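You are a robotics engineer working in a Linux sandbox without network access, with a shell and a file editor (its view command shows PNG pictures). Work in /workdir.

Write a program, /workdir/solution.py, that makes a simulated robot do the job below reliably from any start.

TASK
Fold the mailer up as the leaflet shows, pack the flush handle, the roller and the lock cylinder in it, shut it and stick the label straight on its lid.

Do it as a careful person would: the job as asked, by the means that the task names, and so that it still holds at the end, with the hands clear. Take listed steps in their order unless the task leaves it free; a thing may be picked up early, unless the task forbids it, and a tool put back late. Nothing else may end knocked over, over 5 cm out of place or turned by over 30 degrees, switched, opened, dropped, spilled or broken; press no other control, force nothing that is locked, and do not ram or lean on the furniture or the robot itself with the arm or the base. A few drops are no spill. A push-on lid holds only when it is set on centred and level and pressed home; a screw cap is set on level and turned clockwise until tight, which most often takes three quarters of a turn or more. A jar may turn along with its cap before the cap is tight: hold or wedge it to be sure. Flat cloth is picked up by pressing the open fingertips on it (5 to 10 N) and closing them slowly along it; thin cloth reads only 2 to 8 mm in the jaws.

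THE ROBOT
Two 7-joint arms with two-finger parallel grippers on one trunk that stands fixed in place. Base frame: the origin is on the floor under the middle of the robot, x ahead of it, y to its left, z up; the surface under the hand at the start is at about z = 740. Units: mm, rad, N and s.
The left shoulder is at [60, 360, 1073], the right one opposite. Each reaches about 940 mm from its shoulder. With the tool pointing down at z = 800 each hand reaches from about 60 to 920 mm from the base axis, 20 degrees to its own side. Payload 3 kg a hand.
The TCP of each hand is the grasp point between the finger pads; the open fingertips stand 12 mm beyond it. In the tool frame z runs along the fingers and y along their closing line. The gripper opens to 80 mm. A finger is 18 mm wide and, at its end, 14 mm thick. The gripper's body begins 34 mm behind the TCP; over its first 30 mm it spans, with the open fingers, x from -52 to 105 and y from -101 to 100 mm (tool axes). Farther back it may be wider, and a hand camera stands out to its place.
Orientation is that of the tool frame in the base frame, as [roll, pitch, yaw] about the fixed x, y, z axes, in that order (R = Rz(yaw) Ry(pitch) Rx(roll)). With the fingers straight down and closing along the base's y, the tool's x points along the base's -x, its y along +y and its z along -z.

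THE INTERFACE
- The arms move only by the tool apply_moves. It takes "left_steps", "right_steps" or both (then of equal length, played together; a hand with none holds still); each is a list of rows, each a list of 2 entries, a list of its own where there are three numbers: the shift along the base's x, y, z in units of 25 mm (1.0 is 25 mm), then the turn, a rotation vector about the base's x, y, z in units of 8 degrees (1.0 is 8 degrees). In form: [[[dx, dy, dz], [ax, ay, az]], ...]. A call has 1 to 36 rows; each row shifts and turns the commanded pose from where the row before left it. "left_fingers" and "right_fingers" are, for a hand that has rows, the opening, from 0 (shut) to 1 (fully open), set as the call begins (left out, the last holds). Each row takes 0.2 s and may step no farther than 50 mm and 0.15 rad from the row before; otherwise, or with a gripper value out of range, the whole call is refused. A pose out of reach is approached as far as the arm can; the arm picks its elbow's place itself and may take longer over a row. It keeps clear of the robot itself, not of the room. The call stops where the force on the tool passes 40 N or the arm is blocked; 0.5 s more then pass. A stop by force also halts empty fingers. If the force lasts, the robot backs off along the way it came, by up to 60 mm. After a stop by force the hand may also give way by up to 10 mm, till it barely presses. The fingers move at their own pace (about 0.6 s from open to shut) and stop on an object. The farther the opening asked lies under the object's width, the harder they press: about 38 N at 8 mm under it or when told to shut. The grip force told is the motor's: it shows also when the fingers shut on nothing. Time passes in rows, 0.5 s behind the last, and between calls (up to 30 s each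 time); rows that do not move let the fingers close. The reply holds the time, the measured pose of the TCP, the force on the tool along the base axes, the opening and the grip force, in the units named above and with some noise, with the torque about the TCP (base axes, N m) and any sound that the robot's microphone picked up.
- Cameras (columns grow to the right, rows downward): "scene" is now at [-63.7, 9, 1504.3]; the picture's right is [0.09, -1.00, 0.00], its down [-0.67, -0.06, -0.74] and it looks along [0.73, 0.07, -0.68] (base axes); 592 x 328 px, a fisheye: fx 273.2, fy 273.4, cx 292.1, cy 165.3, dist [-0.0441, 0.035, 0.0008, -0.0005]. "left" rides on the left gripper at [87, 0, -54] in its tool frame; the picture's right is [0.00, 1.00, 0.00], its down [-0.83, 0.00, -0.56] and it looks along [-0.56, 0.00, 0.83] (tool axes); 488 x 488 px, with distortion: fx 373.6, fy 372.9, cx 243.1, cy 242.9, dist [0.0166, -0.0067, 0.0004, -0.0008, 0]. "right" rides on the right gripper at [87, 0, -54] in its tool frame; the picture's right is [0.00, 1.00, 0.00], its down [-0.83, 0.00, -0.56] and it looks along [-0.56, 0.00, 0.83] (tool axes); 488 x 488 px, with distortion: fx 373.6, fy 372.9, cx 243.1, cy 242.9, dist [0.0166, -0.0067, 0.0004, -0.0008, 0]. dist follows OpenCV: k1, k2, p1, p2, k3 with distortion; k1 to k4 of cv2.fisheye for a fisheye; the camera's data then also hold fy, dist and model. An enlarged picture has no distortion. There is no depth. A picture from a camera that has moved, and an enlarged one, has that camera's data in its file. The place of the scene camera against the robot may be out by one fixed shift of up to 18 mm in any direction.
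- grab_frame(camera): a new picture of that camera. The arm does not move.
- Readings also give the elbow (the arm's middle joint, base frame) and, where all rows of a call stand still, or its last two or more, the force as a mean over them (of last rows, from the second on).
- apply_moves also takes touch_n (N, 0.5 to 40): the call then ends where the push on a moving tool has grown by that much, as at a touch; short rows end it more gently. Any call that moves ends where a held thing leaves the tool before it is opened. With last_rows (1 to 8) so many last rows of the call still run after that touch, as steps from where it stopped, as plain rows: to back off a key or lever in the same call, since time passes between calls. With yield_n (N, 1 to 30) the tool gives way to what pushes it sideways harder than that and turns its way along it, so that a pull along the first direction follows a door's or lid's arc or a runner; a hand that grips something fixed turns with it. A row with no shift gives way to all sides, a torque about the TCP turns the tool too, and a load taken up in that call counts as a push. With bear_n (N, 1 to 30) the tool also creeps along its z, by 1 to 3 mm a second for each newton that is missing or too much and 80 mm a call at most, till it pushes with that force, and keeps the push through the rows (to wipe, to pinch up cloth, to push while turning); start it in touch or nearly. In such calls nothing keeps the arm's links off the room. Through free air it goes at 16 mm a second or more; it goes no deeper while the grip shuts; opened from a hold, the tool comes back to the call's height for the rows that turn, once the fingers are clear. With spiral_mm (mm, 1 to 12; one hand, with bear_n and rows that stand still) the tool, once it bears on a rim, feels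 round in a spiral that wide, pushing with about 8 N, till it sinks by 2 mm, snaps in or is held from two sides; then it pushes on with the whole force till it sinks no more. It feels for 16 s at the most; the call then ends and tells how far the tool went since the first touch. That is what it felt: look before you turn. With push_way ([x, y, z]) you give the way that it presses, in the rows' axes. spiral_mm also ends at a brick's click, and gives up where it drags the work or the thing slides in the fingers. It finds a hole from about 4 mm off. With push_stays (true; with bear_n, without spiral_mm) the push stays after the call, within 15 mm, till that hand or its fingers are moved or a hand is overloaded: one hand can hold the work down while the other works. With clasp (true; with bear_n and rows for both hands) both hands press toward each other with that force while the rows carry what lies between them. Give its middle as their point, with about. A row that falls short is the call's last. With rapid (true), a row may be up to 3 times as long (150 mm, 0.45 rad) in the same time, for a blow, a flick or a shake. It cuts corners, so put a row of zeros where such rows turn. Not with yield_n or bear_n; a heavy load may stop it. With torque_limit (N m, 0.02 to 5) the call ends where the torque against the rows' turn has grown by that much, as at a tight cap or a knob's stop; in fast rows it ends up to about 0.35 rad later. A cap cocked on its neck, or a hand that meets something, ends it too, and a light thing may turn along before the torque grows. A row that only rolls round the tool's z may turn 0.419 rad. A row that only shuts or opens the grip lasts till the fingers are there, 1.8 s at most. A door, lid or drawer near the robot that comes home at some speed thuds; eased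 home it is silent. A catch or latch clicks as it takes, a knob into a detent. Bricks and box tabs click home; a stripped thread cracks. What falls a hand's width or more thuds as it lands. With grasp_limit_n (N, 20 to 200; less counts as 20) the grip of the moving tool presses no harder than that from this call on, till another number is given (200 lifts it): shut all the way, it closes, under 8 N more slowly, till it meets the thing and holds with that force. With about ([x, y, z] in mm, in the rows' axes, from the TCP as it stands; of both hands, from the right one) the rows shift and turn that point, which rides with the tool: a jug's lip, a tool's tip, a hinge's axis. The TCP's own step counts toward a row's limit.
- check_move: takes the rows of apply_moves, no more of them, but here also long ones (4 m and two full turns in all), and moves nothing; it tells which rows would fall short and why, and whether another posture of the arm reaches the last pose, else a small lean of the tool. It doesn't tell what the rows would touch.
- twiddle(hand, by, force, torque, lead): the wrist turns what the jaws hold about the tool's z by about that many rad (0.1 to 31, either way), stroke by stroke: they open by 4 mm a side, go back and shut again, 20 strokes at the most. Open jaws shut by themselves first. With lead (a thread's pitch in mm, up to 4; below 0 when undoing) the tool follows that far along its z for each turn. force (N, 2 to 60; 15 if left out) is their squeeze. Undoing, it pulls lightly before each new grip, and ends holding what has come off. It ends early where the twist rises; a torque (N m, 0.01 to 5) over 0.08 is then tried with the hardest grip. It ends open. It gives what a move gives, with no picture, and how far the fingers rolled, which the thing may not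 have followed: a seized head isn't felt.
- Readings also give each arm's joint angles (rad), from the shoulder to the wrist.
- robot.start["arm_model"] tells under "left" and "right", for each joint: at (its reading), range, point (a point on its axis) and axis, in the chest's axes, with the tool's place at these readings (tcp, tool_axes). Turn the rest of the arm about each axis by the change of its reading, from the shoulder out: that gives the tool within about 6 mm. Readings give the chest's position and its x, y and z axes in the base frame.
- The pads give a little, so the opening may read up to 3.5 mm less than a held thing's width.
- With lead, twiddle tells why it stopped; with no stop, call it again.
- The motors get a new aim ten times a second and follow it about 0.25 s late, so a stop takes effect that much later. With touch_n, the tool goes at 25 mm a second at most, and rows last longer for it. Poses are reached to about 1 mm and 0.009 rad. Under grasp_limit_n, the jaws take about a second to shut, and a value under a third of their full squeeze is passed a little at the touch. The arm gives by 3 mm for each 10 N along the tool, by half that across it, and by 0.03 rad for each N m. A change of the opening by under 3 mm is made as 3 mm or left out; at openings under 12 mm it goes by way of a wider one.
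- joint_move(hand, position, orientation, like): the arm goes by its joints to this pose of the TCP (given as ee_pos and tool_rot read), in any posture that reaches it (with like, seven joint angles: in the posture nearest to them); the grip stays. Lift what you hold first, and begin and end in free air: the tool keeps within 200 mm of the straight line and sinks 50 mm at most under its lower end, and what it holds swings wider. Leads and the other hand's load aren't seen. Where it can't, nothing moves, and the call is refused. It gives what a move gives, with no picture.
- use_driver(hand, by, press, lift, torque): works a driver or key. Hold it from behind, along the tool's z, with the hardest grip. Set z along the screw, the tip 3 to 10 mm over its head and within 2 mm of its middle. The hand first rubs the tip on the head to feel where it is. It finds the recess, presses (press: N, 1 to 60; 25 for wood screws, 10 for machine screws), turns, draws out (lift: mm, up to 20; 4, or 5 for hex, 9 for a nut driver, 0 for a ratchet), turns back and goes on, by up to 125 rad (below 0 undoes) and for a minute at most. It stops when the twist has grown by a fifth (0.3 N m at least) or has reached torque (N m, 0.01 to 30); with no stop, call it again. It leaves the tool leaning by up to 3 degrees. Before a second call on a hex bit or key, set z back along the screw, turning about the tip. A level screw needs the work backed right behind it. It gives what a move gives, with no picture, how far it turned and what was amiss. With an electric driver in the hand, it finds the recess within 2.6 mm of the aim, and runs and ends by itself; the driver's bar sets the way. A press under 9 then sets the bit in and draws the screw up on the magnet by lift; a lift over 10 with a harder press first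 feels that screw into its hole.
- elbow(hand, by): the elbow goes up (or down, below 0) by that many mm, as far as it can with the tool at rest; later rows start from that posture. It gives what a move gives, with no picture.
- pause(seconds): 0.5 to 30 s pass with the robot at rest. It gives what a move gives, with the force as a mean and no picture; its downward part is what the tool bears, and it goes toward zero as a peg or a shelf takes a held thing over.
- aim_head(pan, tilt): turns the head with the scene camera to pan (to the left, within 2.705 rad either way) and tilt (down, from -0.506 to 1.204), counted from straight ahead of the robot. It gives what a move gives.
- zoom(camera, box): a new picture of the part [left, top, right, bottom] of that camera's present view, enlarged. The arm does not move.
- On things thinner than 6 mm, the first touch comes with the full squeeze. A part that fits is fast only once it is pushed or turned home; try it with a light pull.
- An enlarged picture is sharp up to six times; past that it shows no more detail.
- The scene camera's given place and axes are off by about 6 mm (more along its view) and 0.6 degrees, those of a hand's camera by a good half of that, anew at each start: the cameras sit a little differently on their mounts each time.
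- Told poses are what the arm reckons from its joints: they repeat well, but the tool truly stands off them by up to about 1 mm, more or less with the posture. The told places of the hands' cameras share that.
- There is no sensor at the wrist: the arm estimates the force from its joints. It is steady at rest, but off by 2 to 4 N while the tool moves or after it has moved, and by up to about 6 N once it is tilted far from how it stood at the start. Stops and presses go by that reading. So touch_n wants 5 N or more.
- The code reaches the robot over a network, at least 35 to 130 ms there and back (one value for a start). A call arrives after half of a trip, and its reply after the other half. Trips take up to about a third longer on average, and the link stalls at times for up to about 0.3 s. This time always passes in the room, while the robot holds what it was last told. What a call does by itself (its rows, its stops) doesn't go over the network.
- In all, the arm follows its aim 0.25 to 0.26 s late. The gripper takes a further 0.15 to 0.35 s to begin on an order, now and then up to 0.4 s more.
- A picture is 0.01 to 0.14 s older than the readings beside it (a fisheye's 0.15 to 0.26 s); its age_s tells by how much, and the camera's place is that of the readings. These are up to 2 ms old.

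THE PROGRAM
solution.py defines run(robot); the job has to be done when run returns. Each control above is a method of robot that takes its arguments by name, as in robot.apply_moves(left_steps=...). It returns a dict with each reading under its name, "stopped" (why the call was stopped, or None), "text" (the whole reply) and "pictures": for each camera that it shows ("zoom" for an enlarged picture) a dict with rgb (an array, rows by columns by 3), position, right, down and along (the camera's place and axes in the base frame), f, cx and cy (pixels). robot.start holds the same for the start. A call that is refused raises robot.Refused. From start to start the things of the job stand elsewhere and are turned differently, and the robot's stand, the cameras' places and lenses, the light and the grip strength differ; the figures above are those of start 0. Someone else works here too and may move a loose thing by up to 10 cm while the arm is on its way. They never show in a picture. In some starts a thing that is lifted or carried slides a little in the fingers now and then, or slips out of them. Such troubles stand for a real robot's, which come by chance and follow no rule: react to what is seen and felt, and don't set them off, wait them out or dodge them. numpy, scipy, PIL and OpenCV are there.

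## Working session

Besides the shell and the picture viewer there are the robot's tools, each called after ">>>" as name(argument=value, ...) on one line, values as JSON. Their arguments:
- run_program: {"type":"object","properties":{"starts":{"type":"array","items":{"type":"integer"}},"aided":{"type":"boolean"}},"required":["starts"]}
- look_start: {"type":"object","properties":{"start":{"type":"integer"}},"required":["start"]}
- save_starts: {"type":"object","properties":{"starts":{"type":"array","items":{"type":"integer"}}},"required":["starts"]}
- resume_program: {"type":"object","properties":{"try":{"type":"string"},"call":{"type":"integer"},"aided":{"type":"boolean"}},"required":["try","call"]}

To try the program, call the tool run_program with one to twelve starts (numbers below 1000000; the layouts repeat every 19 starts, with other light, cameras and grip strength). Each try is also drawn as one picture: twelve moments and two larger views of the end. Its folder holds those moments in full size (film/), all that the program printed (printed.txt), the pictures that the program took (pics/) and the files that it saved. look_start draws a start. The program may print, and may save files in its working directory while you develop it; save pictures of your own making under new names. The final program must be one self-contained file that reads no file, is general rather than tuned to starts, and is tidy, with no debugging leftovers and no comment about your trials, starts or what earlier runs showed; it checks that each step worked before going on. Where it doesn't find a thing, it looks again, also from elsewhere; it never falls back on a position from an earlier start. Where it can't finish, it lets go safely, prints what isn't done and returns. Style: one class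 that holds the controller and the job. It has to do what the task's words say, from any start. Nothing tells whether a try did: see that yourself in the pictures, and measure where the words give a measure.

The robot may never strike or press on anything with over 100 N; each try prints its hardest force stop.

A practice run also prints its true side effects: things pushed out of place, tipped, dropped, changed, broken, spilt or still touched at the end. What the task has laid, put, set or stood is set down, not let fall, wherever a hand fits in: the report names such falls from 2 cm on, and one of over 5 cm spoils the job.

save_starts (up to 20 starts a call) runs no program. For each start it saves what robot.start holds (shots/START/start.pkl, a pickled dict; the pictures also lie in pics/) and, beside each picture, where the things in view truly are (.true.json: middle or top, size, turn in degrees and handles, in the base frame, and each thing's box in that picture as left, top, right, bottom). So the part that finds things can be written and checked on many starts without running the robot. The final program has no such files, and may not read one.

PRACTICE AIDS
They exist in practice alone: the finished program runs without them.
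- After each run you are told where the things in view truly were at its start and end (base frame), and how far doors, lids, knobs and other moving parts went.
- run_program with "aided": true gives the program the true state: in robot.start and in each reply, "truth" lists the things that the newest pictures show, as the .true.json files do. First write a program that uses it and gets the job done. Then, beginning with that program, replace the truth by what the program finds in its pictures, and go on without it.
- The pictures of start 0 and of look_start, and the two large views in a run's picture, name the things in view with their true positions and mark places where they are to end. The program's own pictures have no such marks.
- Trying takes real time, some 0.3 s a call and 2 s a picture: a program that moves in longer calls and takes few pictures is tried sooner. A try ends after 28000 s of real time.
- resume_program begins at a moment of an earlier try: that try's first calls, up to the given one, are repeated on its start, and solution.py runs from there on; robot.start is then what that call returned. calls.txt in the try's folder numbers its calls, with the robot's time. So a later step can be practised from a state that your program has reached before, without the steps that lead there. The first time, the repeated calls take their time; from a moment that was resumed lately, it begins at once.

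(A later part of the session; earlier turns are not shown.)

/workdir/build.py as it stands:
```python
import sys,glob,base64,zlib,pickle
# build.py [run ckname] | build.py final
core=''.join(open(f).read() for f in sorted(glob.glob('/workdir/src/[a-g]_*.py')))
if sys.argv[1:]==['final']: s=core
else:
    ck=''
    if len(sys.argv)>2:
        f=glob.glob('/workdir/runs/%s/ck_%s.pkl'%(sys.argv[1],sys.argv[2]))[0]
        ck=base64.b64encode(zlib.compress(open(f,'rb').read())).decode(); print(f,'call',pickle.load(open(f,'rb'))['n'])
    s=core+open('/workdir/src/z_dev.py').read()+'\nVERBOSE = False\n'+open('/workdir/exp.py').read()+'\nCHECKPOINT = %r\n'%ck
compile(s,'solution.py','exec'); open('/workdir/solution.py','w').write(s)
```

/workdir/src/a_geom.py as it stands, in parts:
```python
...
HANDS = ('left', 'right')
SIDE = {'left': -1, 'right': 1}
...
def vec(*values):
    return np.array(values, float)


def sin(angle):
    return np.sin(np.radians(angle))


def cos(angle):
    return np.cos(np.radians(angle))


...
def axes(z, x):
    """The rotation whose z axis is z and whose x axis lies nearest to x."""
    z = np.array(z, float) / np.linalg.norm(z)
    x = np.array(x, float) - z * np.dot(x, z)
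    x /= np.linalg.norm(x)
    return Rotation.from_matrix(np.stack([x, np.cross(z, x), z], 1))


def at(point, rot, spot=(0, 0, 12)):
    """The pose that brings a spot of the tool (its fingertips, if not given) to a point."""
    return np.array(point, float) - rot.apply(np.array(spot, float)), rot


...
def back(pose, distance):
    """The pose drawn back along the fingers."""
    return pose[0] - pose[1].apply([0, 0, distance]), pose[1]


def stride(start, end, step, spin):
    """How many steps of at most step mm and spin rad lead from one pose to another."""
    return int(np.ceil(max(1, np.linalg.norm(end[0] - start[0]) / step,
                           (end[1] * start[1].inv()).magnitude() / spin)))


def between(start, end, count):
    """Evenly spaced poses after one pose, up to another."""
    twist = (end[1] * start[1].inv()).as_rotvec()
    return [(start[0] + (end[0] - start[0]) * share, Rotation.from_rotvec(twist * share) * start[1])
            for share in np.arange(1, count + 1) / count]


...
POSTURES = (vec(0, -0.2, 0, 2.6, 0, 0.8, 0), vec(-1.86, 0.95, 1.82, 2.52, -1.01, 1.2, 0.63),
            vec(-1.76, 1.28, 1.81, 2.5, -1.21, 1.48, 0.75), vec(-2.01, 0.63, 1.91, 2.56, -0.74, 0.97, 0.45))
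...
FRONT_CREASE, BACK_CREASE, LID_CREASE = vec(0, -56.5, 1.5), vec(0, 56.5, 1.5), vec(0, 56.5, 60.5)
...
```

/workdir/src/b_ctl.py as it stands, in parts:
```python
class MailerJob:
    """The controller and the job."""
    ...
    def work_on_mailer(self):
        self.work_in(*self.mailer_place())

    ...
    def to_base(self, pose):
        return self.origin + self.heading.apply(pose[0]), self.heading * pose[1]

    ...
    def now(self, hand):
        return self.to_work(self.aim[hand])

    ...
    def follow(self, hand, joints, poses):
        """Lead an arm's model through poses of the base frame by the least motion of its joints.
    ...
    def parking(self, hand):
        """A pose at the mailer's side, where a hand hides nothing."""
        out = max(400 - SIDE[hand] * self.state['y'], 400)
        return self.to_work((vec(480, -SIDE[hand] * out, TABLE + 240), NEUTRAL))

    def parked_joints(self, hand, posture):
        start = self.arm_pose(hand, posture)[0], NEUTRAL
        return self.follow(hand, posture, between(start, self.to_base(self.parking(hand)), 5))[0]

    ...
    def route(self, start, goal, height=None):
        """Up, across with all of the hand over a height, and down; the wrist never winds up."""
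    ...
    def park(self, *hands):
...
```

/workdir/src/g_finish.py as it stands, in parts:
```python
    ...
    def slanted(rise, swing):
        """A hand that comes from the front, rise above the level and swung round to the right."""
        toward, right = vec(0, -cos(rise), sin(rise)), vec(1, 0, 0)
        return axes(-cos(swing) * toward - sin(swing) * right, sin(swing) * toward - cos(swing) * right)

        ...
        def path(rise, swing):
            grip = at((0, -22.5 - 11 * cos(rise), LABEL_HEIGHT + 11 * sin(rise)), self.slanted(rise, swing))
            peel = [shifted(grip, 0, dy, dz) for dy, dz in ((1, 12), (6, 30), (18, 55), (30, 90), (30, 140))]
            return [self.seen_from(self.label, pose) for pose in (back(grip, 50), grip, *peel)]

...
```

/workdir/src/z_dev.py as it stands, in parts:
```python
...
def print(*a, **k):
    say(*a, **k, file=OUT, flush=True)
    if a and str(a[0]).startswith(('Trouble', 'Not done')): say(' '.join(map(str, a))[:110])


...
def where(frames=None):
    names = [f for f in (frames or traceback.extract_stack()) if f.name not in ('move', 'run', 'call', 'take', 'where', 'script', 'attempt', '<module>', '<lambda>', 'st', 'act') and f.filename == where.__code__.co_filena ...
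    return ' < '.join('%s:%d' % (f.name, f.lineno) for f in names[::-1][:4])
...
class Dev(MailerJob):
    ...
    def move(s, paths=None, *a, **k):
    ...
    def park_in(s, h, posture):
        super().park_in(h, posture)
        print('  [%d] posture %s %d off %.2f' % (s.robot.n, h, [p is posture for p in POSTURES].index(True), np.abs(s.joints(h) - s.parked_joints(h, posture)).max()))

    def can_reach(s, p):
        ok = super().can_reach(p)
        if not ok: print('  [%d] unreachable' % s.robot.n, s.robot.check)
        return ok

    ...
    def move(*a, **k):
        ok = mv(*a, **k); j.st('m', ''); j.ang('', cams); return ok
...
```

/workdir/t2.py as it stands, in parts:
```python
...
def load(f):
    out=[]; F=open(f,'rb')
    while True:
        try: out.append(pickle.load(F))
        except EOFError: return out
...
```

```bash
cd /workdir && cat > exp.py <<'E'
_bp = MailerJob.best_posture
def bp(s, hand, path):
    r = _bp(s, hand, path)
    if r[0] < 0.5:
        print('  BP', hand, '%.2f' % r[0], where(), s.to_base(path[0])[0], s.to_base(path[-1])[0])
        for posture in (None, *POSTURES):
            start, joints = s.now(hand), s.joints(hand)
            if posture is not None: start, joints = s.parking(hand), s.parked_joints(hand, posture)
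            way = [s.to_base(pose) for pose in (start, *s.route(start, path[0]), *path[1:])]
            poses = [pose for ends in zip(way, way[1:]) for pose in between(*ends, stride(*ends, 70, 0.25))]
            worst = (9, 0, 0); q0 = joints
            for i, p in enumerate(poses):
                joints, e = s.follow(hand, joints, [p])
                if e < worst[0]: worst = (e, i, joints)
            print('      ', q0, '%.2f at %d/%d' % (worst[0], worst[1], len(poses)), worst[2], 'end', joints)
    return r
MailerJob.best_posture = bp
E
python3 build.py; export OMP_NUM_THREADS=1 OPENBLAS_NUM_THREADS=1; python3 mock.py 8; grep -A5 BP /tmp/mock/8/log.txt | cut -c1-200 | head -90; python3 -c "
import pickle,numpy as np
np.set_printoptions(precision=2,suppress=True)
a=pickle.load(open('/workdir/shots/8/start.pkl','rb'))['arm_model']; print(np.array(a['left']['range']).T, np.array(a['right']['range']).T)"
```

```text
  BP left 0.39 bp:2065 < pick:1207 < set_aside:1245 < set_aside:2021 [543.   57.2 857. ] [372. 260. 787.]
       [-0.3  0.5  0.5  2.1 -0.4  0.6  0.5] -0.06 at 17/18 [ 0.1  0.2  0.1  2.9 -0.3  0.1  2.1] end [ 0.1  0.2  0.1  2.9 -0.3  0.1  2.1]
       [-0.  -0.2 -0.1  2.6 -0.   0.8 -0.1] 0.39 at 20/22 [ 0.4  0.2 -0.   2.9  0.1  0.1  1.8] end [ 0.4  0.2 -0.   2.9  0.1  0.1  1.8]
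       [-1.9  1.   1.8  2.5 -1.   1.2  0.6] -5.58 at 21/22 [-0.9  0.4  0.9  2.8 -1.2  0.3  2.7] end [-0.9  0.4  0.9  2.8 -1.2  0.3  2.7]
       [-1.8  1.3  1.8  2.5 -1.2  1.5  0.7] -6.65 at 20/22 [-1.4  1.   1.3  2.8 -1.6  0.9  2.9] end [-1.4  1.   1.3  2.8 -1.6  0.9  2.9]
       [-2.   0.6  1.9  2.6 -0.7  1.   0.4] -2.86 at 21/22 [-0.3  0.2  0.4  2.9 -0.7  0.1  2.4] end [-0.3  0.2  0.4  2.9 -0.7  0.1  2.4]
  BP left 0.37 bp:2065 < pick:1207 < set_aside:1245 < set_aside:2021 [543.   57.2 857. ] [372. 260. 787.]
       [-0.3  0.5  0.5  2.1 -0.4  0.6  0.5] 0.21 at 37/38 [ 0.1  0.2  0.1  2.9 -0.2  0.1  2.1] end [ 0.1  0.2  0.1  2.9 -0.2  0.1  2.1]
       [-0.  -0.2 -0.1  2.6 -0.   0.8 -0.1] 0.37 at 36/38 [ 1.1  0.2 -0.6  2.8  0.9  0.2  1.2] end [ 1.1  0.2 -0.6  2.8  0.9  0.2  1.2]
       [-1.9  1.   1.8  2.5 -1.   1.2  0.6] -6.65 at 36/38 [-1.4  1.   1.3  2.8 -1.6  0.9  2.9] end [-1.4  1.   1.3  2.8 -1.6  0.9  2.9]
       [-1.8  1.3  1.8  2.5 -1.2  1.5  0.7] -6.14 at 36/38 [-1.5  1.5  1.3  2.8 -1.8  1.4  2.8] end [-1.5  1.5  1.3  2.8 -1.8  1.4  2.8]
       [-2.   0.6  1.9  2.6 -0.7  1.   0.4] -4.96 at 37/38 [-0.8  0.3  0.8  2.8 -1.1  0.2  2.7] end [-0.8  0.3  0.8  2.8 -1.1  0.2  2.7]
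  BP left 0.39 bp:2065 < suit:510 < travel:517 < pick:1210 [543.   57.2 857. ] [372. 260. 787.]
       [-0.3  0.5  0.5  2.1 -0.4  0.6  0.5] -0.06 at 17/18 [ 0.1  0.2  0.1  2.9 -0.3  0.1  2.1] end [ 0.1  0.2  0.1  2.9 -0.3  0.1  2.1]
       [-0.  -0.2 -0.1  2.6 -0.   0.8 -0.1] 0.39 at 20/22 [ 0.4  0.2 -0.   2.9  0.1  0.1  1.8] end [ 0.4  0.2 -0.   2.9  0.1  0.1  1.8]
       [-1.9  1.   1.8  2.5 -1.   1.2  0.6] -5.58 at 21/22 [-0.9  0.4  0.9  2.8 -1.2  0.3  2.7] end [-0.9  0.4  0.9  2.8 -1.2  0.3  2.7]
       [-1.8  1.3  1.8  2.5 -1.2  1.5  0.7] -6.65 at 20/22 [-1.4  1.   1.3  2.8 -1.6  0.9  2.9] end [-1.4  1.   1.3  2.8 -1.6  0.9  2.9]
       [-2.   0.6  1.9  2.6 -0.7  1.   0.4] -2.86 at 21/22 [-0.3  0.2  0.4  2.9 -0.7  0.1  2.4] end [-0.3  0.2  0.4  2.9 -0.7  0.1  2.4]
--
  BP left 0.37 bp:2065 < pick:1207 < set_aside:1245 < set_aside:2021 [359.8 133.9 857. ] [312. 140. 787.]
       [ 0.5 -0.1 -0.2  3.  -0.1  0.3  1.9] 0.37 at 20/22 [ 0.2  0.2  0.4  2.9 -0.6  0.1 -0.4] end [ 0.2  0.2  0.4  2.9 -0.6  0.1 -0.4]
       [-0.  -0.2 -0.1  2.6 -0.   0.8 -0.1] -1.31 at 11/26 [ 0.3  0.4  0.2  2.7 -0.7  0.1  2.2] end [-0.4  0.3  0.8  2.8 -1.1  0.3 -0.1]
       [-1.9  1.   1.8  2.5 -1.   1.2  0.6] -4.18 at 11/26 [-0.2  0.5  0.6  2.6 -1.2  0.3  2.6] end [-0.7  0.5  1.1  2.8 -1.3  0.5  0.1]
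       [-1.8  1.3  1.8  2.5 -1.2  1.5  0.7] -5.34 at 11/26 [-0.8  1.   1.1  2.6 -1.6  0.9  2.7] end [-1.   1.   1.3  2.7 -1.6  0.9  0.1]
       [-2.   0.6  1.9  2.6 -0.7  1.   0.4] -1.81 at 25/26 [-2.3 -0.2  3.1  2.9  0.1  0.1 -1. ] end [-2.3 -0.2  3.1  2.9  0.1  0.1 -1. ]
--
  BP right -2.20 bp:2065 < suit:510 < travel:517 < approach:1017 [ 393.6 -185.6  855. ] [ 438.9 -153.3  784. ]
       [-2.1  0.6  1.9  2.5 -0.7  1.   0.3] -2.46 at 30/39 [-2.6 -0.3  3.2  2.6 -0.4  0.1  0.1] end [-2.5 -0.3  3.   2.6 -0.1  0.1  0.8]
       [-0.1 -0.2 -0.1  2.6 -0.   0.8 -0.2] -6.58 at 11/39 [ 0.   0.3  0.2  2.7 -1.   0.1  2.9] end [-0.2  0.4  0.6  2.5 -1.1  0.3  1.5]
       [-1.9  1.   1.8  2.5 -1.   1.2  0.5] -8.11 at 11/39 [-0.4  0.4  0.7  2.7 -1.3  0.3  3.1] end [-0.5  0.6  0.9  2.5 -1.3  0.5  1.6]
       [-1.8  1.3  1.8  2.5 -1.2  1.5  0.7] -8.58 at 11/39 [-1.1  1.   1.2  2.6 -1.7  0.9  3.1] end [-0.9  1.   1.2  2.5 -1.6  0.9  1.7]
       [-2.1  0.7  1.9  2.5 -0.8  1.   0.4] -2.20 at 30/39 [-2.6 -0.3  3.1  2.6 -0.4  0.1  0.1] end [-2.5 -0.3  3.   2.6 -0.   0.1  0.7]
--
  BP left -2.03 bp:2065 < suit:510 < travel:517 < approach:1017 [392.8 101.8 855. ] [438.   69.6 783.7]
       [-1.8  1.3  1.8  2.5 -1.2  1.5  0.7] -9.80 at 11/39 [-0.7  0.9  1.2  2.5 -1.6  0.8  3.3] end [-0.6  1.   1.2  2.4 -1.5  0.9  1.8]
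       [-0.  -0.2 -0.1  2.6 -0.   0.8 -0.1] -6.96 at 11/39 [ 0.2  0.4  0.3  2.6 -0.9  0.2  2.9] end [-0.1  0.5  0.6  2.4 -1.   0.4  1.6]
       [-1.9  1.   1.8  2.5 -1.   1.2  0.6] -8.49 at 11/39 [-0.2  0.5  0.6  2.5 -1.1  0.3  3.1] end [-0.3  0.6  0.8  2.4 -1.2  0.5  1.7]
       [-1.8  1.3  1.8  2.5 -1.2  1.5  0.7] -9.80 at 11/39 [-0.7  1.   1.2  2.5 -1.6  0.9  3.3] end [-0.7  1.   1.2  2.4 -1.5  0.9  1.8]
       [-2.   0.6  1.9  2.6 -0.7  1.   0.4] -2.03 at 30/39 [-2.4 -0.4  3.1  2.4 -0.2  0.2  0.1] end [-2.2 -0.4  2.9  2.5  0.1  0.2  0.8]
--
  BP left -3.58 bp:2065 < pick:1207 < pack:1671 [312.  139.3 857. ] [ 453.4 -104.9  771. ]
       [-1.9  0.8  1.9  2.5 -0.9  1.1  0.6] -4.47 at 8/29 [-1.9  0.5  2.5  2.9 -0.4  0.8  2.6] end [-2.  -0.7  2.9  2.   0.3  0.5  0.7]
       [-0.  -0.2 -0.1  2.6 -0.   0.8 -0.1] -8.07 at 12/29 [ 0.3  0.3  0.2  2.8 -1.   0.1  3. ] end [ 0.2  0.8  0.7  1.9 -0.8  0.7  1.4]
       [-1.9  1.   1.8  2.5 -1.   1.2  0.6] -5.25 at 8/29 [-1.7  0.6  2.4  2.9 -0.6  0.8  2.7] end [-2.1 -0.7  3.   2.   0.2  0.5  0.7]
       [-1.8  1.3  1.8  2.5 -1.2  1.5  0.7] -10.54 at 12/29 [-0.6  0.6  0.9  2.7 -1.5  0.5  3.3] end [-0.   1.   0.9  1.9 -1.1  0.9  1.5]
       [-2.   0.6  1.9  2.6 -0.7  1.   0.4] -3.58 at 8/29 [-2.   0.5  2.7  2.9 -0.3  0.7  2.5] end [-2.2 -0.7  3.1  2.   0.1  0.5  0.8]
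--
  BP left -1.35 bp:2065 < pick:1207 < pack:1671 [372.  260.7 857. ] [427.4 -25.3 771. ]
       [-1.8  1.2  1.8  2.5 -1.1  1.4  0.7] -7.26 at 12/28 [-1.   0.6  0.9  2.7 -1.5  0.5  2.9] end [-0.3  1.   1.   2.1 -1.2  0.8  1.6]
       [-0.  -0.2 -0.1  2.6 -0.   0.8 -0.1] -3.82 at 12/28 [ 0.1  0.3  0.   2.8 -0.9  0.   2.5] end [ 0.1  0.7  0.7  2.2 -0.8  0.5  1.4]
       [-1.9  1.   1.8  2.5 -1.   1.2  0.6] -11.75 at 12/28 [-0.6 -0.   0.7  2.7 -1.8  0.1  3.5] end [-0.1  0.8  0.8  2.2 -1.   0.7  1.5]
       [-1.8  1.3  1.8  2.5 -1.2  1.5  0.7] -7.20 at 12/28 [-1.2  0.9  1.1  2.7 -1.7  0.8  2.9] end [-0.3  1.1  1.1  2.1 -1.4  1.   1.6]
       [-2.   0.6  1.9  2.6 -0.7  1.   0.4] -1.35 at 12/28 [-2.5 -0.3  3.   2.8  1.   0.   1.1] end [-2.1 -0.5  3.   2.2  0.2  0.4  0.6]
  BP left -1.35 bp:2065 < suit:510 < travel:517 < pick:1210 [372.  260.7 857. ] [427.4 -25.3 771. ]
       [-1.8  1.2  1.8  2.5 -1.1  1.4  0.7] -7.26 at 12/28 [-1.   0.6  0.9  2.7 -1.5  0.5  2.9] end [-0.3  1.   1.   2.1 -1.2  0.8  1.6]
       [-0.  -0.2 -0.1  2.6 -0.   0.8 -0.1] -3.82 at 12/28 [ 0.1  0.3  0.   2.8 -0.9  0.   2.5] end [ 0.1  0.7  0.7  2.2 -0.8  0.5  1.4]
       [-1.9  1.   1.8  2.5 -1.   1.2  0.6] -11.75 at 12/28 [-0.6 -0.   0.7  2.7 -1.8  0.1  3.5] end [-0.1  0.8  0.8  2.2 -1.   0.7  1.5]
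       [-1.8  1.3  1.8  2.5 -1.2  1.5  0.7] -7.20 at 12/28 [-1.2  0.9  1.1  2.7 -1.7  0.8  2.9] end [-0.3  1.1  1.1  2.1 -1.4  1.   1.6]
       [-2.   0.6  1.9  2.6 -0.7  1.   0.4] -1.35 at 12/28 [-2.5 -0.3  3.   2.8  1.   0.   1.1] end [-2.1 -0.5  3.   2.2  0.2  0.4  0.6]
--
  BP right 0.35 bp:2065 < peel_label:1752 < put_label_on:1794 [ 529.4 -509.6  859.9] [ 597.7 -497.3  969.2]
       [-1.9  1.   1.8  2.5 -1.   1.3  0.5] -1.26 at 10/16 [-1.9  1.6  1.1  2.3 -2.4  0.5  2.2] end [-1.9  1.4  1.4  2.4 -2.   0.5  2.2]
       [-0.1 -0.2 -0.1  2.6 -0.   0.8 -0.2] 0.35 at 4/16 [ 0.2 -0.  -0.3  2.7  1.1  0.2 -0.5] end [ 0.2  0.1 -0.4  2.4  2.   0.4 -0.7]
       [-1.9  1.   1.8  2.5 -1.   1.3  0.5] -1.47 at 10/16 [-1.9  1.6  1.1  2.3 -2.4  0.4  2.3] end [-1.9  1.4  1.4  2.4 -2.   0.5  2.2]
       [-1.8  1.3  1.8  2.5 -1.2  1.5  0.6] -1.45 at 10/16 [-2.1  1.9  1.2  2.4 -2.4  0.7  1.9] end [-2.   1.8  1.5  2.5 -2.1  0.9  2. ]
       [-2.1  0.7  1.9  2.5 -0.8  1.   0.4] -1.12 at 10/16 [-1.1  0.8  0.6  2.5 -0.5 -0.7  1.1] end [-1.5  0.4  1.   2.6 -0.7 -0.4  1.5]
  BP right 0.41 bp:2065 < peel_label:1752 < put_label_on:1794 [ 537.9 -508.1  869.2] [ 600.4 -496.8  972.1]
       [-1.9  1.   1.8  2.5 -1.   1.3  0.5] -1.65 at 10/16 [-1.8  1.3  1.2  2.3 -2.2  0.5  2.3] end [-1.9  1.1  1.5  2.4 -1.7  0.5  2.1]
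       [-0.1 -0.2 -0.1  2.6 -0.   0.8 -0.2] 0.41 at 5/16 [ 0.1  0.  -0.3  2.6  1.1  0.2 -0.4] end [ 0.   0.1 -0.2  2.4  1.6  0.2 -0.3]
       [-1.9  1.   1.8  2.5 -1.   1.3  0.5] -1.87 at 10/16 [-1.8  1.3  1.2  2.3 -2.2  0.4  2.3] end [-1.9  1.1  1.5  2.4 -1.7  0.5  2.1]
       [-1.8  1.3  1.8  2.5 -1.2  1.5  0.6] 0.00 at 10/16 [-2.   1.7  1.2  2.4 -2.2  0.8  2. ] end [-1.9  1.6  1.6  2.4 -1.9  1.   2. ]
       [-2.1  0.7  1.9  2.5 -0.8  1.   0.4] 0.42 at 6/16 [-1.6  0.3  1.   2.7 -0.8 -0.1  1.2] end [-1.7  0.4  1.2  2.5 -0.7 -0.1  1.5]
  BP right 0.46 bp:2065 < peel_label:1752 < put_label_on:1794 [ 547.9 -506.3  876.9] [ 603.5 -496.3  974.5]
       [-1.9  1.   1.8  2.5 -1.   1.3  0.5] -1.13 at 10/16 [-1.7  1.1  1.1  2.3 -1.9  0.4  2.2] end [-1.8  0.9  1.5  2.4 -1.4  0.6  2. ]
       [-0.1 -0.2 -0.1  2.6 -0.   0.8 -0.2] 0.46 at 6/16 [-0.   0.1 -0.1  2.6  1.   0.2 -0.1] end [-0.   0.1 -0.1  2.4  0.9  0.2  0.3]
       [-1.9  1.   1.8  2.5 -1.   1.3  0.5] -1.28 at 10/16 [-1.7  1.   1.1  2.3 -1.9  0.4  2.2] end [-1.8  0.9  1.5  2.4 -1.3  0.5  1.9]
       [-1.8  1.3  1.8  2.5 -1.2  1.5  0.6] 0.51 at 10/16 [-1.9  1.6  1.3  2.4 -2.   0.9  2. ] end [-1.8  1.5  1.6  2.3 -1.7  1.   2. ]
       [-2.1  0.7  1.9  2.5 -0.8  1.   0.4] 0.49 at 8/16 [-1.3  0.4  0.8  2.6 -0.7 -0.2  1.5] end [-1.7  0.4  1.4  2.5 -0.6  0.1  1.5]
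--
  BP right -3.39 bp:2065 < suit:510 < travel:517 < lay_label:1773 [444.3 -61.6 919.1] [374.  -61.6 827.1]
       [-1.9  1.1  1.4  2.4 -0.5  0.3  0.9] -4.93 at 11/13 [-1.7 -0.7  2.4  2.8 -0.3 -1.   2.7] end [-1.6 -0.7  2.4  2.8 -0.1 -1.   2.7]
       [-0.1 -0.2 -0.1  2.6 -0.   0.8 -0.2] -4.24 at 12/13 [ 0.5  0.2  0.3  2.6  3.4  0.4 -1.3] end [ 0.5  0.2  0.3  2.6  3.4  0.4 -1.3]
       [-1.9  1.   1.8  2.5 -1.   1.3  0.5] -16.08 at 12/13 [-0.8  0.9  1.2  2.7 -2.6  0.8  4. ] end [-0.8  0.9  1.2  2.7 -2.6  0.8  4. ]
       [-1.8  1.3  1.8  2.5 -1.2  1.5  0.6] -12.03 at 12/13 [-1.   1.4  1.2  2.8 -2.7  1.   3.5] end [-1.   1.4  1.2  2.8 -2.7  1.   3.5]
       [-2.1  0.7  1.9  2.5 -0.8  1.   0.4] -3.39 at 12/13 [-2.2 -0.5  3.1  2.8  0.1 -1.   2.2] end [-2.2 -0.5  3.1  2.8  0.1 -1.   2.2]
[[-2.86 -1.73 -2.86  0.1  -2.86 -0.58 -3.65]
 [ 2.86  1.73  2.86  3.04  2.86  3.12  2.08]] [[-2.86 -1.73 -2.86  0.1  -2.86 -0.58 -3.65]
 [ 2.86  1.73  2.86  3.04  2.86  3.12  2.08]]
```

```bash
cd /workdir && cat > exp.py <<'E'
def script(j):
    V = int(np.argmin([abs(j.reading['left_ee_pos'][0] - x) for x in XS]))
    print('variant', V)
    j.state.update(x=(420., 480., 420., 480.)[V], y=-40.); j.work_on_mailer(); j.origin = j.origin + (0, 0, 25)
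    def ear(hand, flip):
        s = SIDE[hand]; up, inward = vec(0, -cos(84), sin(84)), vec(0, sin(84), cos(84))
        def pose(angle):
            along = cos(angle) * vec(s, 0, 0) + sin(angle) * inward
            return at(FRONT_CREASE + (s * 104.8, 0, 0) + 39 * along + 27 * up, axes(-up, along * flip))
        return [back(pose(0), 75)] + [pose(a) for a in (0, 35, 70, 105, 138, 80)]
    def lay(rise, swing):
        rot = j.slanted(rise, swing)
        return [at((10, -35.8 + 0.33 * h + dy, 40 + h), rot) for h, dy in ((110, 0), (18, 0), (18, -40))]
    def go(tag, hand, path, posture):
        j.park(hand); j.park_in(hand, POSTURES[posture])
        way = j.route(j.now(hand), path[0]) + path[1:]; way += j.route(way[-1], j.parking(hand))
        print(tag, hand, posture, 'reach', j.can_reach({hand: path}))
        for p in way:
            if stride(j.now(hand), p, 2, 0.01) > 1 and not j.move({hand: p}, strict=False): print('  failed'); break
        j.park_in(hand, POSTURES[0])
    j.park(*HANDS)
    if V < 2:
        go('ear', 'right', ear('right', -1), 0); go('ear', 'left', ear('left', -1), 1); go('earflip', 'right', ear('right', 1), 1)
        go('lay52,0', 'right', lay(52, 0), 1)
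    else:
        go('lay52,25', 'right', lay(52, 25), 2); go('lay52,0', 'right', lay(52, 0), 0); go('lay52,45', 'right', lay(52, 45), 2); go('ear', 'right', ear('right', -1), 2)
E
python3 - <<'E' >> exp.py
import pickle
print('XS =',[float(pickle.load(open(f'/workdir/shots/{k}/start.pkl','rb'))['left_ee_pos'][0]) for k in (0,1,4,5)])
E
tail -1 exp.py; python3 build.py; grep -n "def fold_front\b" -A32 src_v1/f_fold.py | head -50; grep -n "straighten\|ELBOW" src_v1/[b-g]*.py
```

```text
XS = [538.9, 485.8, 608.6, 596.2]
157:    def fold_front(self):
158-        self.hold_handle('left')
159-        self.crank_front_wall()
160-        self.fold_front_ear('right')
161-        self.let_go('left', 44, 60)
162-        self.park(*HANDS)
163-        self.look({'right front ear': 80})
164-        self.hold_handle('right')
165-        self.fold_front_ear('left')
166-        self.park('left')
167-        self.look({'left front ear': 80})
168-
169-    def raise_back_wall(self):
170-        """Lift the back wall by its left ear; the left hand then holds it upright."""
171-        ear = self.state['left back ear']
172-
173-        def first(wall):
174-            return self.on_ear('left', 1, wall, ear, 27, 38, 44, -min(1.5, wall / 13))
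175-
176-        self.pinch('left', first(0))
177-        self.move({'left': [first(wall) for wall in np.linspace(0, 58, 9)[1:]]}, wait=40)
178-        self.move({'left': [first(wall) for wall in np.linspace(58, 33, 5)[1:]]})
179-        self.let_go('left')
180-        self.state['back'] = 29
181-        self.park('left')
182-        self.look({'back': 29, 'left back ear': ear})
183-        start, ear = self.state['back'], self.state['left back ear']
184-
185-        def second(share):
186-            return self.on_ear('left', 1, start + (90 - start) * share, ear + (68 - ear) * share,
187-                               35, 43, 10, -5 * min(1, 3 * share))
188-
189-        self.pinch('left', second(0), 36, 60)
src_v1/b_ctl.py:149:            if np.abs(self.reading[hand + '_joint angles'] - ELBOW_UP)[[0, 2, 4]].max() > 0.7:
src_v1/b_ctl.py:150:                self.straighten(hand)
src_v1/b_ctl.py:152:    def straighten(self, hand, posture=ELBOW_UP):
src_v1/f_fold.py:71:            self.straighten(hand, ELBOW_OUT)
```

>>> run_program(starts=[0,1,4,5])

```text
start 0: the program ran to its end; ended at 94 s after 50 calls; force stops 0; side effects: none; picture: runs/089_start0/film.png
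truly, at the start (base frame, mm): mailer middle [426.0, -71.0, 741.0], turned -112.0 degrees; flush handle middle [552.0, 188.0, 748.0], turned 176.0 degrees; mailer inside top [429.0, -72.0, 743.0], turned -112.0 degrees; roller middle [304.0, 232.0, 748.0], turned -121.0 degrees; lock cylinder middle [402.0, 248.0, 747.0], turned -85.0 degrees; label middle [359.0, -407.0, 815.0], turned -96.0 degrees; mailer left inner wall middle [500.0, 118.0, 741.0], turned to 0.0 degrees (shut 90.0, open 0.0); mailer right lid wing middle [541.0, -244.0, 741.0], turned to 0.0 degrees (shut 90.0, open 0.0); mailer left wall top middle [488.0, 88.0, 741.0], turned to 0.0 degrees (shut 90.0, open 0.0); mailer right back ear middle [457.0, -223.0, 741.0], turned to 0.0 degrees (shut 90.0, open 0.0); mailer left outer wall middle [476.0, 57.0, 741.0], turned to 0.0 degrees (shut 90.0, open 0.0); mailer lid middle [584.0, -134.0, 741.0], turned to -0.0 degrees (shut 90.0, open 0.0); mailer back wall middle [506.0, -103.0, 741.0], turned to -0.0 degrees (shut 90.0, open 0.0); mailer left back ear middle [552.0, 19.0, 741.0], turned to 0.0 degrees (shut 90.0, open 0.0); mailer right outer wall middle [375.0, -199.0, 741.0], turned to 0.0 degrees (shut 90.0, open 0.0); mailer left front ear middle [394.0, 81.0, 741.0], turned to -0.0 degrees (shut 90.0, open 0.0)
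truly, at the end (base frame, mm): mailer middle [426.0, -71.0, 741.0], turned -112.0 degrees; flush handle middle [552.0, 188.0, 748.0], turned 176.0 degrees; mailer inside top [429.0, -72.0, 743.0], turned -112.0 degrees; roller middle [304.0, 232.0, 748.0], turned -121.0 degrees; lock cylinder middle [402.0, 248.0, 747.0], turned -85.0 degrees; label middle [359.0, -407.0, 815.0], turned -96.0 degrees; label feeder middle [397.0, -411.0, 777.0], turned -96.0 degrees; folded blue work t-shirt middle [458.0, 580.0, 769.0], turned -89.0 degrees; folded blue work t-shirt middle [453.0, 582.0, 749.0], turned -91.0 degrees; louvre slat middle [461.0, -645.0, 764.0], turned -90.0 degrees; louvre slat middle [431.0, -645.0, 764.0], turned -90.0 degrees; louvre slat middle [401.0, -645.0, 764.0], turned -90.0 degrees; white keeper strip middle [521.0, -640.0, 746.0], turned -1.0 degrees; mailer right lid wing middle [541.0, -244.0, 741.0], turned to 0.0 degrees (shut 90.0, open 0.0); louvre slat middle [371.0, -645.0, 764.0], turned -90.0 degrees; white keeper strip middle [573.0, -640.0, 746.0], turned 1.0 degrees
truly, parts that move: mailer left inner wall turns from 90 (shut) to 0 (open) degrees: 0 at the start, 0 to 0 on the way, 0 at the end; mailer right lid wing turns from 90 (shut) to 0 (open) degrees: 0 at the start, 0 to 0 on the way, 0 at the end; mailer left wall top turns from 90 (shut) to 0 (open) degrees: 0 at the start, 0 to 0 on the way, 0 at the end; mailer right back ear turns from 90 (shut) to 0 (open) degrees: 0 at the start, 0 to 0 on the way, 0 at the end; mailer left outer wall turns from 90 (shut) to 0 (open) degrees: 0 at the start, 0 to 0 on the way, 0 at the end; mailer lid turns from 90 (shut) to 0 (open) degrees: -0 at the start, -0 to -0 on the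 way, -0 at the end; mailer back wall turns from 90 (shut) to 0 (open) degrees: -0 at the start, -0 to -0 on the way, -0 at the end; mailer left back ear turns from 90 (shut) to 0 (open) degrees: 0 at the start, 0 to 0 on the way, 0 at the end

start 1: the program ran to its end; ended at 91 s after 50 calls; force stops 0; side effects: none; picture: runs/089_start1/film.png
truly, at the start (base frame, mm): mailer middle [396.0, -66.0, 741.0], turned -52.0 degrees; flush handle middle [277.0, 243.0, 748.0], turned 56.0 degrees; mailer inside top [399.0, -64.0, 743.0], turned -52.0 degrees; roller middle [629.0, 297.0, 748.0], turned -55.0 degrees; lock cylinder middle [359.0, 152.0, 747.0], turned -101.0 degrees; label middle [480.0, -371.0, 815.0], turned -82.0 degrees; label feeder middle [518.0, -366.0, 777.0], turned -82.0 degrees; mailer right inner wall middle [520.0, -227.0, 741.0], turned to 0.0 degrees (shut 90.0, open 0.0); mailer left lid wing middle [459.0, 132.0, 741.0], turned to 0.0 degrees (shut 90.0, open 0.0); mailer right back ear middle [542.0, -117.0, 741.0], turned to 0.0 degrees (shut 90.0, open 0.0); mailer right outer wall middle [480.0, -176.0, 741.0], turned to -0.0 degrees (shut 90.0, open 0.0); mailer left back ear middle [384.0, 88.0, 741.0], turned to 0.0 degrees (shut 90.0, open 0.0); mailer tuck flap middle [595.0, 87.0, 741.0], turned to -0.0 degrees (shut 90.0, open 0.0); mailer right lid wing middle [604.0, -56.0, 741.0], turned to 0.0 degrees (shut 90.0, open 0.0); mailer lid middle [531.0, 38.0, 741.0], turned to -0.0 degrees (shut 90.0, open 0.0); mailer right front ear middle [408.0, -221.0, 741.0], turned to -0.0 degrees (shut 90.0, open 0.0)
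truly, at the end (base frame, mm): mailer middle [396.0, -66.0, 741.0], turned -52.0 degrees; flush handle middle [277.0, 243.0, 748.0], turned 56.0 degrees; mailer inside top [399.0, -64.0, 743.0], turned -52.0 degrees; roller middle [629.0, 297.0, 748.0], turned -55.0 degrees; lock cylinder middle [359.0, 152.0, 747.0], turned -101.0 degrees; label middle [480.0, -371.0, 815.0], turned -82.0 degrees; label feeder middle [518.0, -366.0, 777.0], turned -82.0 degrees; folded blue work t-shirt middle [458.0, 580.0, 769.0], turned -89.0 degrees; folded blue work t-shirt middle [453.0, 582.0, 749.0], turned -91.0 degrees; louvre slat middle [461.0, -645.0, 764.0], turned -90.0 degrees; louvre slat middle [431.0, -645.0, 764.0], turned -90.0 degrees; louvre slat middle [401.0, -645.0, 764.0], turned -90.0 degrees; white keeper strip middle [521.0, -640.0, 746.0], turned -1.0 degrees; louvre slat middle [371.0, -645.0, 764.0], turned -90.0 degrees; white keeper strip middle [573.0, -640.0, 746.0], turned 1.0 degrees; mailer right inner wall middle [520.0, -227.0, 741.0], turned to 0.0 degrees (shut 90.0, open 0.0)
truly, parts that move: mailer right inner wall turns from 90 (shut) to 0 (open) degrees: 0 at the start, 0 to 0 on the way, 0 at the end; mailer left lid wing turns from 90 (shut) to 0 (open) degrees: 0 at the start, 0 to 0 on the way, 0 at the end; mailer right back ear turns from 90 (shut) to 0 (open) degrees: 0 at the start, 0 to 0 on the way, 0 at the end; mailer right outer wall turns from 90 (shut) to 0 (open) degrees: -0 at the start, -0 to -0 on the way, -0 at the end; mailer left back ear turns from 90 (shut) to 0 (open) degrees: 0 at the start, 0 to 0 on the way, 0 at the end; mailer tuck flap turns from 90 (shut) to 0 (open) degrees: -0 at the start, -0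 to -0 on the way, -0 at the end; mailer right lid wing turns from 90 (shut) to 0 (open) degrees: 0 at the start, 0 to 0 on the way, 0 at the end; mailer lid turns from 90 (shut) to 0 (open) degrees: -0 at the start, -0 to -0 on the way, -0 at the end

start 4: the program ran to its end; ended at 68 s after 36 calls; force stops 0; side effects: none; picture: runs/089_start4/film.png
truly, at the start (base frame, mm): mailer middle [330.0, -131.0, 741.0], turned -94.0 degrees; flush handle middle [569.0, 74.0, 748.0], turned -69.0 degrees; mailer inside top [334.0, -132.0, 743.0], turned -94.0 degrees; roller middle [312.0, 189.0, 748.0], turned 89.0 degrees; lock cylinder middle [478.0, 169.0, 747.0], turned -104.0 degrees; label middle [499.0, -428.0, 815.0], turned -59.0 degrees; label feeder middle [532.0, -409.0, 777.0], turned -59.0 degrees; mailer right lid wing middle [492.0, -262.0, 741.0], turned to 0.0 degrees (shut 90.0, open 0.0); mailer right back ear middle [405.0, -267.0, 741.0], turned to 0.0 degrees (shut 90.0, open 0.0); mailer right inner wall middle [315.0, -334.0, 741.0], turned to 0.0 degrees (shut 90.0, open 0.0); mailer right wall top middle [318.0, -302.0, 741.0], turned to 0.0 degrees (shut 90.0, open 0.0); mailer right outer wall middle [320.0, -269.0, 741.0], turned to 0.0 degrees (shut 90.0, open 0.0); mailer lid middle [500.0, -144.0, 741.0], turned to -0.0 degrees (shut 90.0, open 0.0); mailer tuck flap middle [581.0, -149.0, 741.0], turned to -0.0 degrees (shut 90.0, open 0.0); mailer back wall middle [416.0, -138.0, 741.0], turned to -0.0 degrees (shut 90.0, open 0.0); mailer left lid wing middle [509.0, -25.0, 741.0], turned to 0.0 degrees (shut 90.0, open 0.0)
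truly, at the end (base frame, mm): mailer middle [330.0, -131.0, 741.0], turned -94.0 degrees; flush handle middle [569.0, 74.0, 748.0], turned -69.0 degrees; mailer inside top [334.0, -132.0, 743.0], turned -94.0 degrees; roller middle [312.0, 189.0, 748.0], turned 89.0 degrees; lock cylinder middle [478.0, 169.0, 747.0], turned -104.0 degrees; label middle [499.0, -428.0, 815.0], turned -59.0 degrees; label feeder middle [532.0, -409.0, 777.0], turned -59.0 degrees; folded blue work t-shirt middle [458.0, 480.0, 769.0], turned -89.0 degrees; folded blue work t-shirt middle [453.0, 482.0, 749.0], turned -91.0 degrees; mailer right lid wing middle [492.0, -262.0, 741.0], turned to 0.0 degrees (shut 90.0, open 0.0); mailer right back ear middle [405.0, -267.0, 741.0], turned to 0.0 degrees (shut 90.0, open 0.0); mailer right inner wall middle [315.0, -334.0, 741.0], turned to 0.0 degrees (shut 90.0, open 0.0); mailer right wall top middle [318.0, -302.0, 741.0], turned to 0.0 degrees (shut 90.0, open 0.0); mailer right outer wall middle [320.0, -269.0, 741.0], turned to 0.0 degrees (shut 90.0, open 0.0); louvre slat middle [461.0, -745.0, 764.0], turned -90.0 degrees; louvre slat middle [431.0, -745.0, 764.0], turned -90.0 degrees
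truly, parts that move: mailer right lid wing turns from 90 (shut) to 0 (open) degrees: 0 at the start, 0 to 0 on the way, 0 at the end; mailer right back ear turns from 90 (shut) to 0 (open) degrees: 0 at the start, 0 to 0 on the way, 0 at the end; mailer right inner wall turns from 90 (shut) to 0 (open) degrees: 0 at the start, 0 to 0 on the way, 0 at the end; mailer right wall top turns from 90 (shut) to 0 (open) degrees: 0 at the start, 0 to 0 on the way, 0 at the end; mailer right outer wall turns from 90 (shut) to 0 (open) degrees: 0 at the start, 0 to 0 on the way, 0 at the end; mailer lid turns from 90 (shut) to 0 (open) degrees: -0 at the start, -0 to -0 on the way, -0 at the end; mailer tuck flap turns from 90 (shut) to 0 (open) degrees: -0 at the start, -0 to -0 on the way, -0 at the end; mailer back wall turns from 90 (shut) to 0 (open) degrees: -0 at the start, -0 to -0 on the way, -0 at the end

start 5: the program ran to its end; ended at 65 s after 37 calls; force stops 0; side effects: none; picture: runs/089_start5/film.png
truly, at the start (base frame, mm): mailer middle [345.0, -52.0, 741.0], turned -109.0 degrees; flush handle middle [593.0, 179.0, 748.0], turned -5.0 degrees; mailer inside top [349.0, -54.0, 743.0], turned -109.0 degrees; roller middle [427.0, 229.0, 748.0], turned -27.0 degrees; lock cylinder middle [317.0, 222.0, 747.0], turned -117.0 degrees; label middle [473.0, -422.0, 815.0], turned -61.0 degrees; mailer right lid wing middle [468.0, -221.0, 741.0], turned to 0.0 degrees (shut 90.0, open 0.0); label feeder middle [506.0, -404.0, 777.0], turned -61.0 degrees; mailer tuck flap middle [583.0, -135.0, 741.0], turned to -0.0 degrees (shut 90.0, open 0.0); mailer lid middle [506.0, -108.0, 741.0], turned to -0.0 degrees (shut 90.0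, open 0.0); mailer right back ear middle [383.0, -203.0, 741.0], turned to 0.0 degrees (shut 90.0, open 0.0); mailer back wall middle [427.0, -81.0, 741.0], turned to -0.0 degrees (shut 90.0, open 0.0); mailer left inner wall middle [412.0, 139.0, 741.0], turned to 0.0 degrees (shut 90.0, open 0.0); mailer left lid wing middle [546.0, 3.0, 741.0], turned to 0.0 degrees (shut 90.0, open 0.0); leaflet middle [832.0, 63.0, 873.0], turned -87.0 degrees; mailer left wall top middle [401.0, 109.0, 741.0], turned to 0.0 degrees (shut 90.0, open 0.0)
truly, at the end (base frame, mm): mailer middle [345.0, -52.0, 741.0], turned -109.0 degrees; flush handle middle [593.0, 179.0, 748.0], turned -5.0 degrees; mailer inside top [349.0, -54.0, 743.0], turned -109.0 degrees; roller middle [427.0, 229.0, 748.0], turned -27.0 degrees; lock cylinder middle [317.0, 222.0, 747.0], turned -117.0 degrees; label middle [473.0, -422.0, 815.0], turned -61.0 degrees; label feeder middle [506.0, -404.0, 777.0], turned -61.0 degrees; folded blue work t-shirt middle [458.0, 580.0, 769.0], turned -89.0 degrees; folded blue work t-shirt middle [453.0, 582.0, 749.0], turned -91.0 degrees; louvre slat middle [461.0, -645.0, 764.0], turned -90.0 degrees; louvre slat middle [431.0, -645.0, 764.0], turned -90.0 degrees; louvre slat middle [401.0, -645.0, 764.0], turned -90.0 degrees; white keeper strip middle [521.0, -640.0, 746.0], turned -1.0 degrees; louvre slat middle [371.0, -645.0, 764.0], turned -90.0 degrees; white keeper strip middle [573.0, -640.0, 746.0], turned 1.0 degrees; mailer right lid wing middle [468.0, -221.0, 741.0], turned to 0.0 degrees (shut 90.0, open 0.0)
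truly, parts that move: mailer right lid wing turns from 90 (shut) to 0 (open) degrees: 0 at the start, 0 to 0 on the way, 0 at the end; mailer tuck flap turns from 90 (shut) to 0 (open) degrees: -0 at the start, -0 to -0 on the way, -0 at the end; mailer lid turns from 90 (shut) to 0 (open) degrees: -0 at the start, -0 to -0 on the way, -0 at the end; mailer right back ear turns from 90 (shut) to 0 (open) degrees: 0 at the start, 0 to 0 on the way, 0 at the end; mailer back wall turns from 90 (shut) to 0 (open) degrees: -0 at the start, -0 to -0 on the way, -0 at the end; mailer left inner wall turns from 90 (shut) to 0 (open) degrees: 0 at the start, 0 to 0 on the way, 0 at the end; mailer left lid wing turns from 90 (shut) to 0 (open) degrees: 0 at the start, 0 to 0 on the way, 0 at the end; mailer left wall top turns from 90 (shut) to 0 (open) degrees: 0 at the start, 0 to 0 on the way, 0 at the end
```

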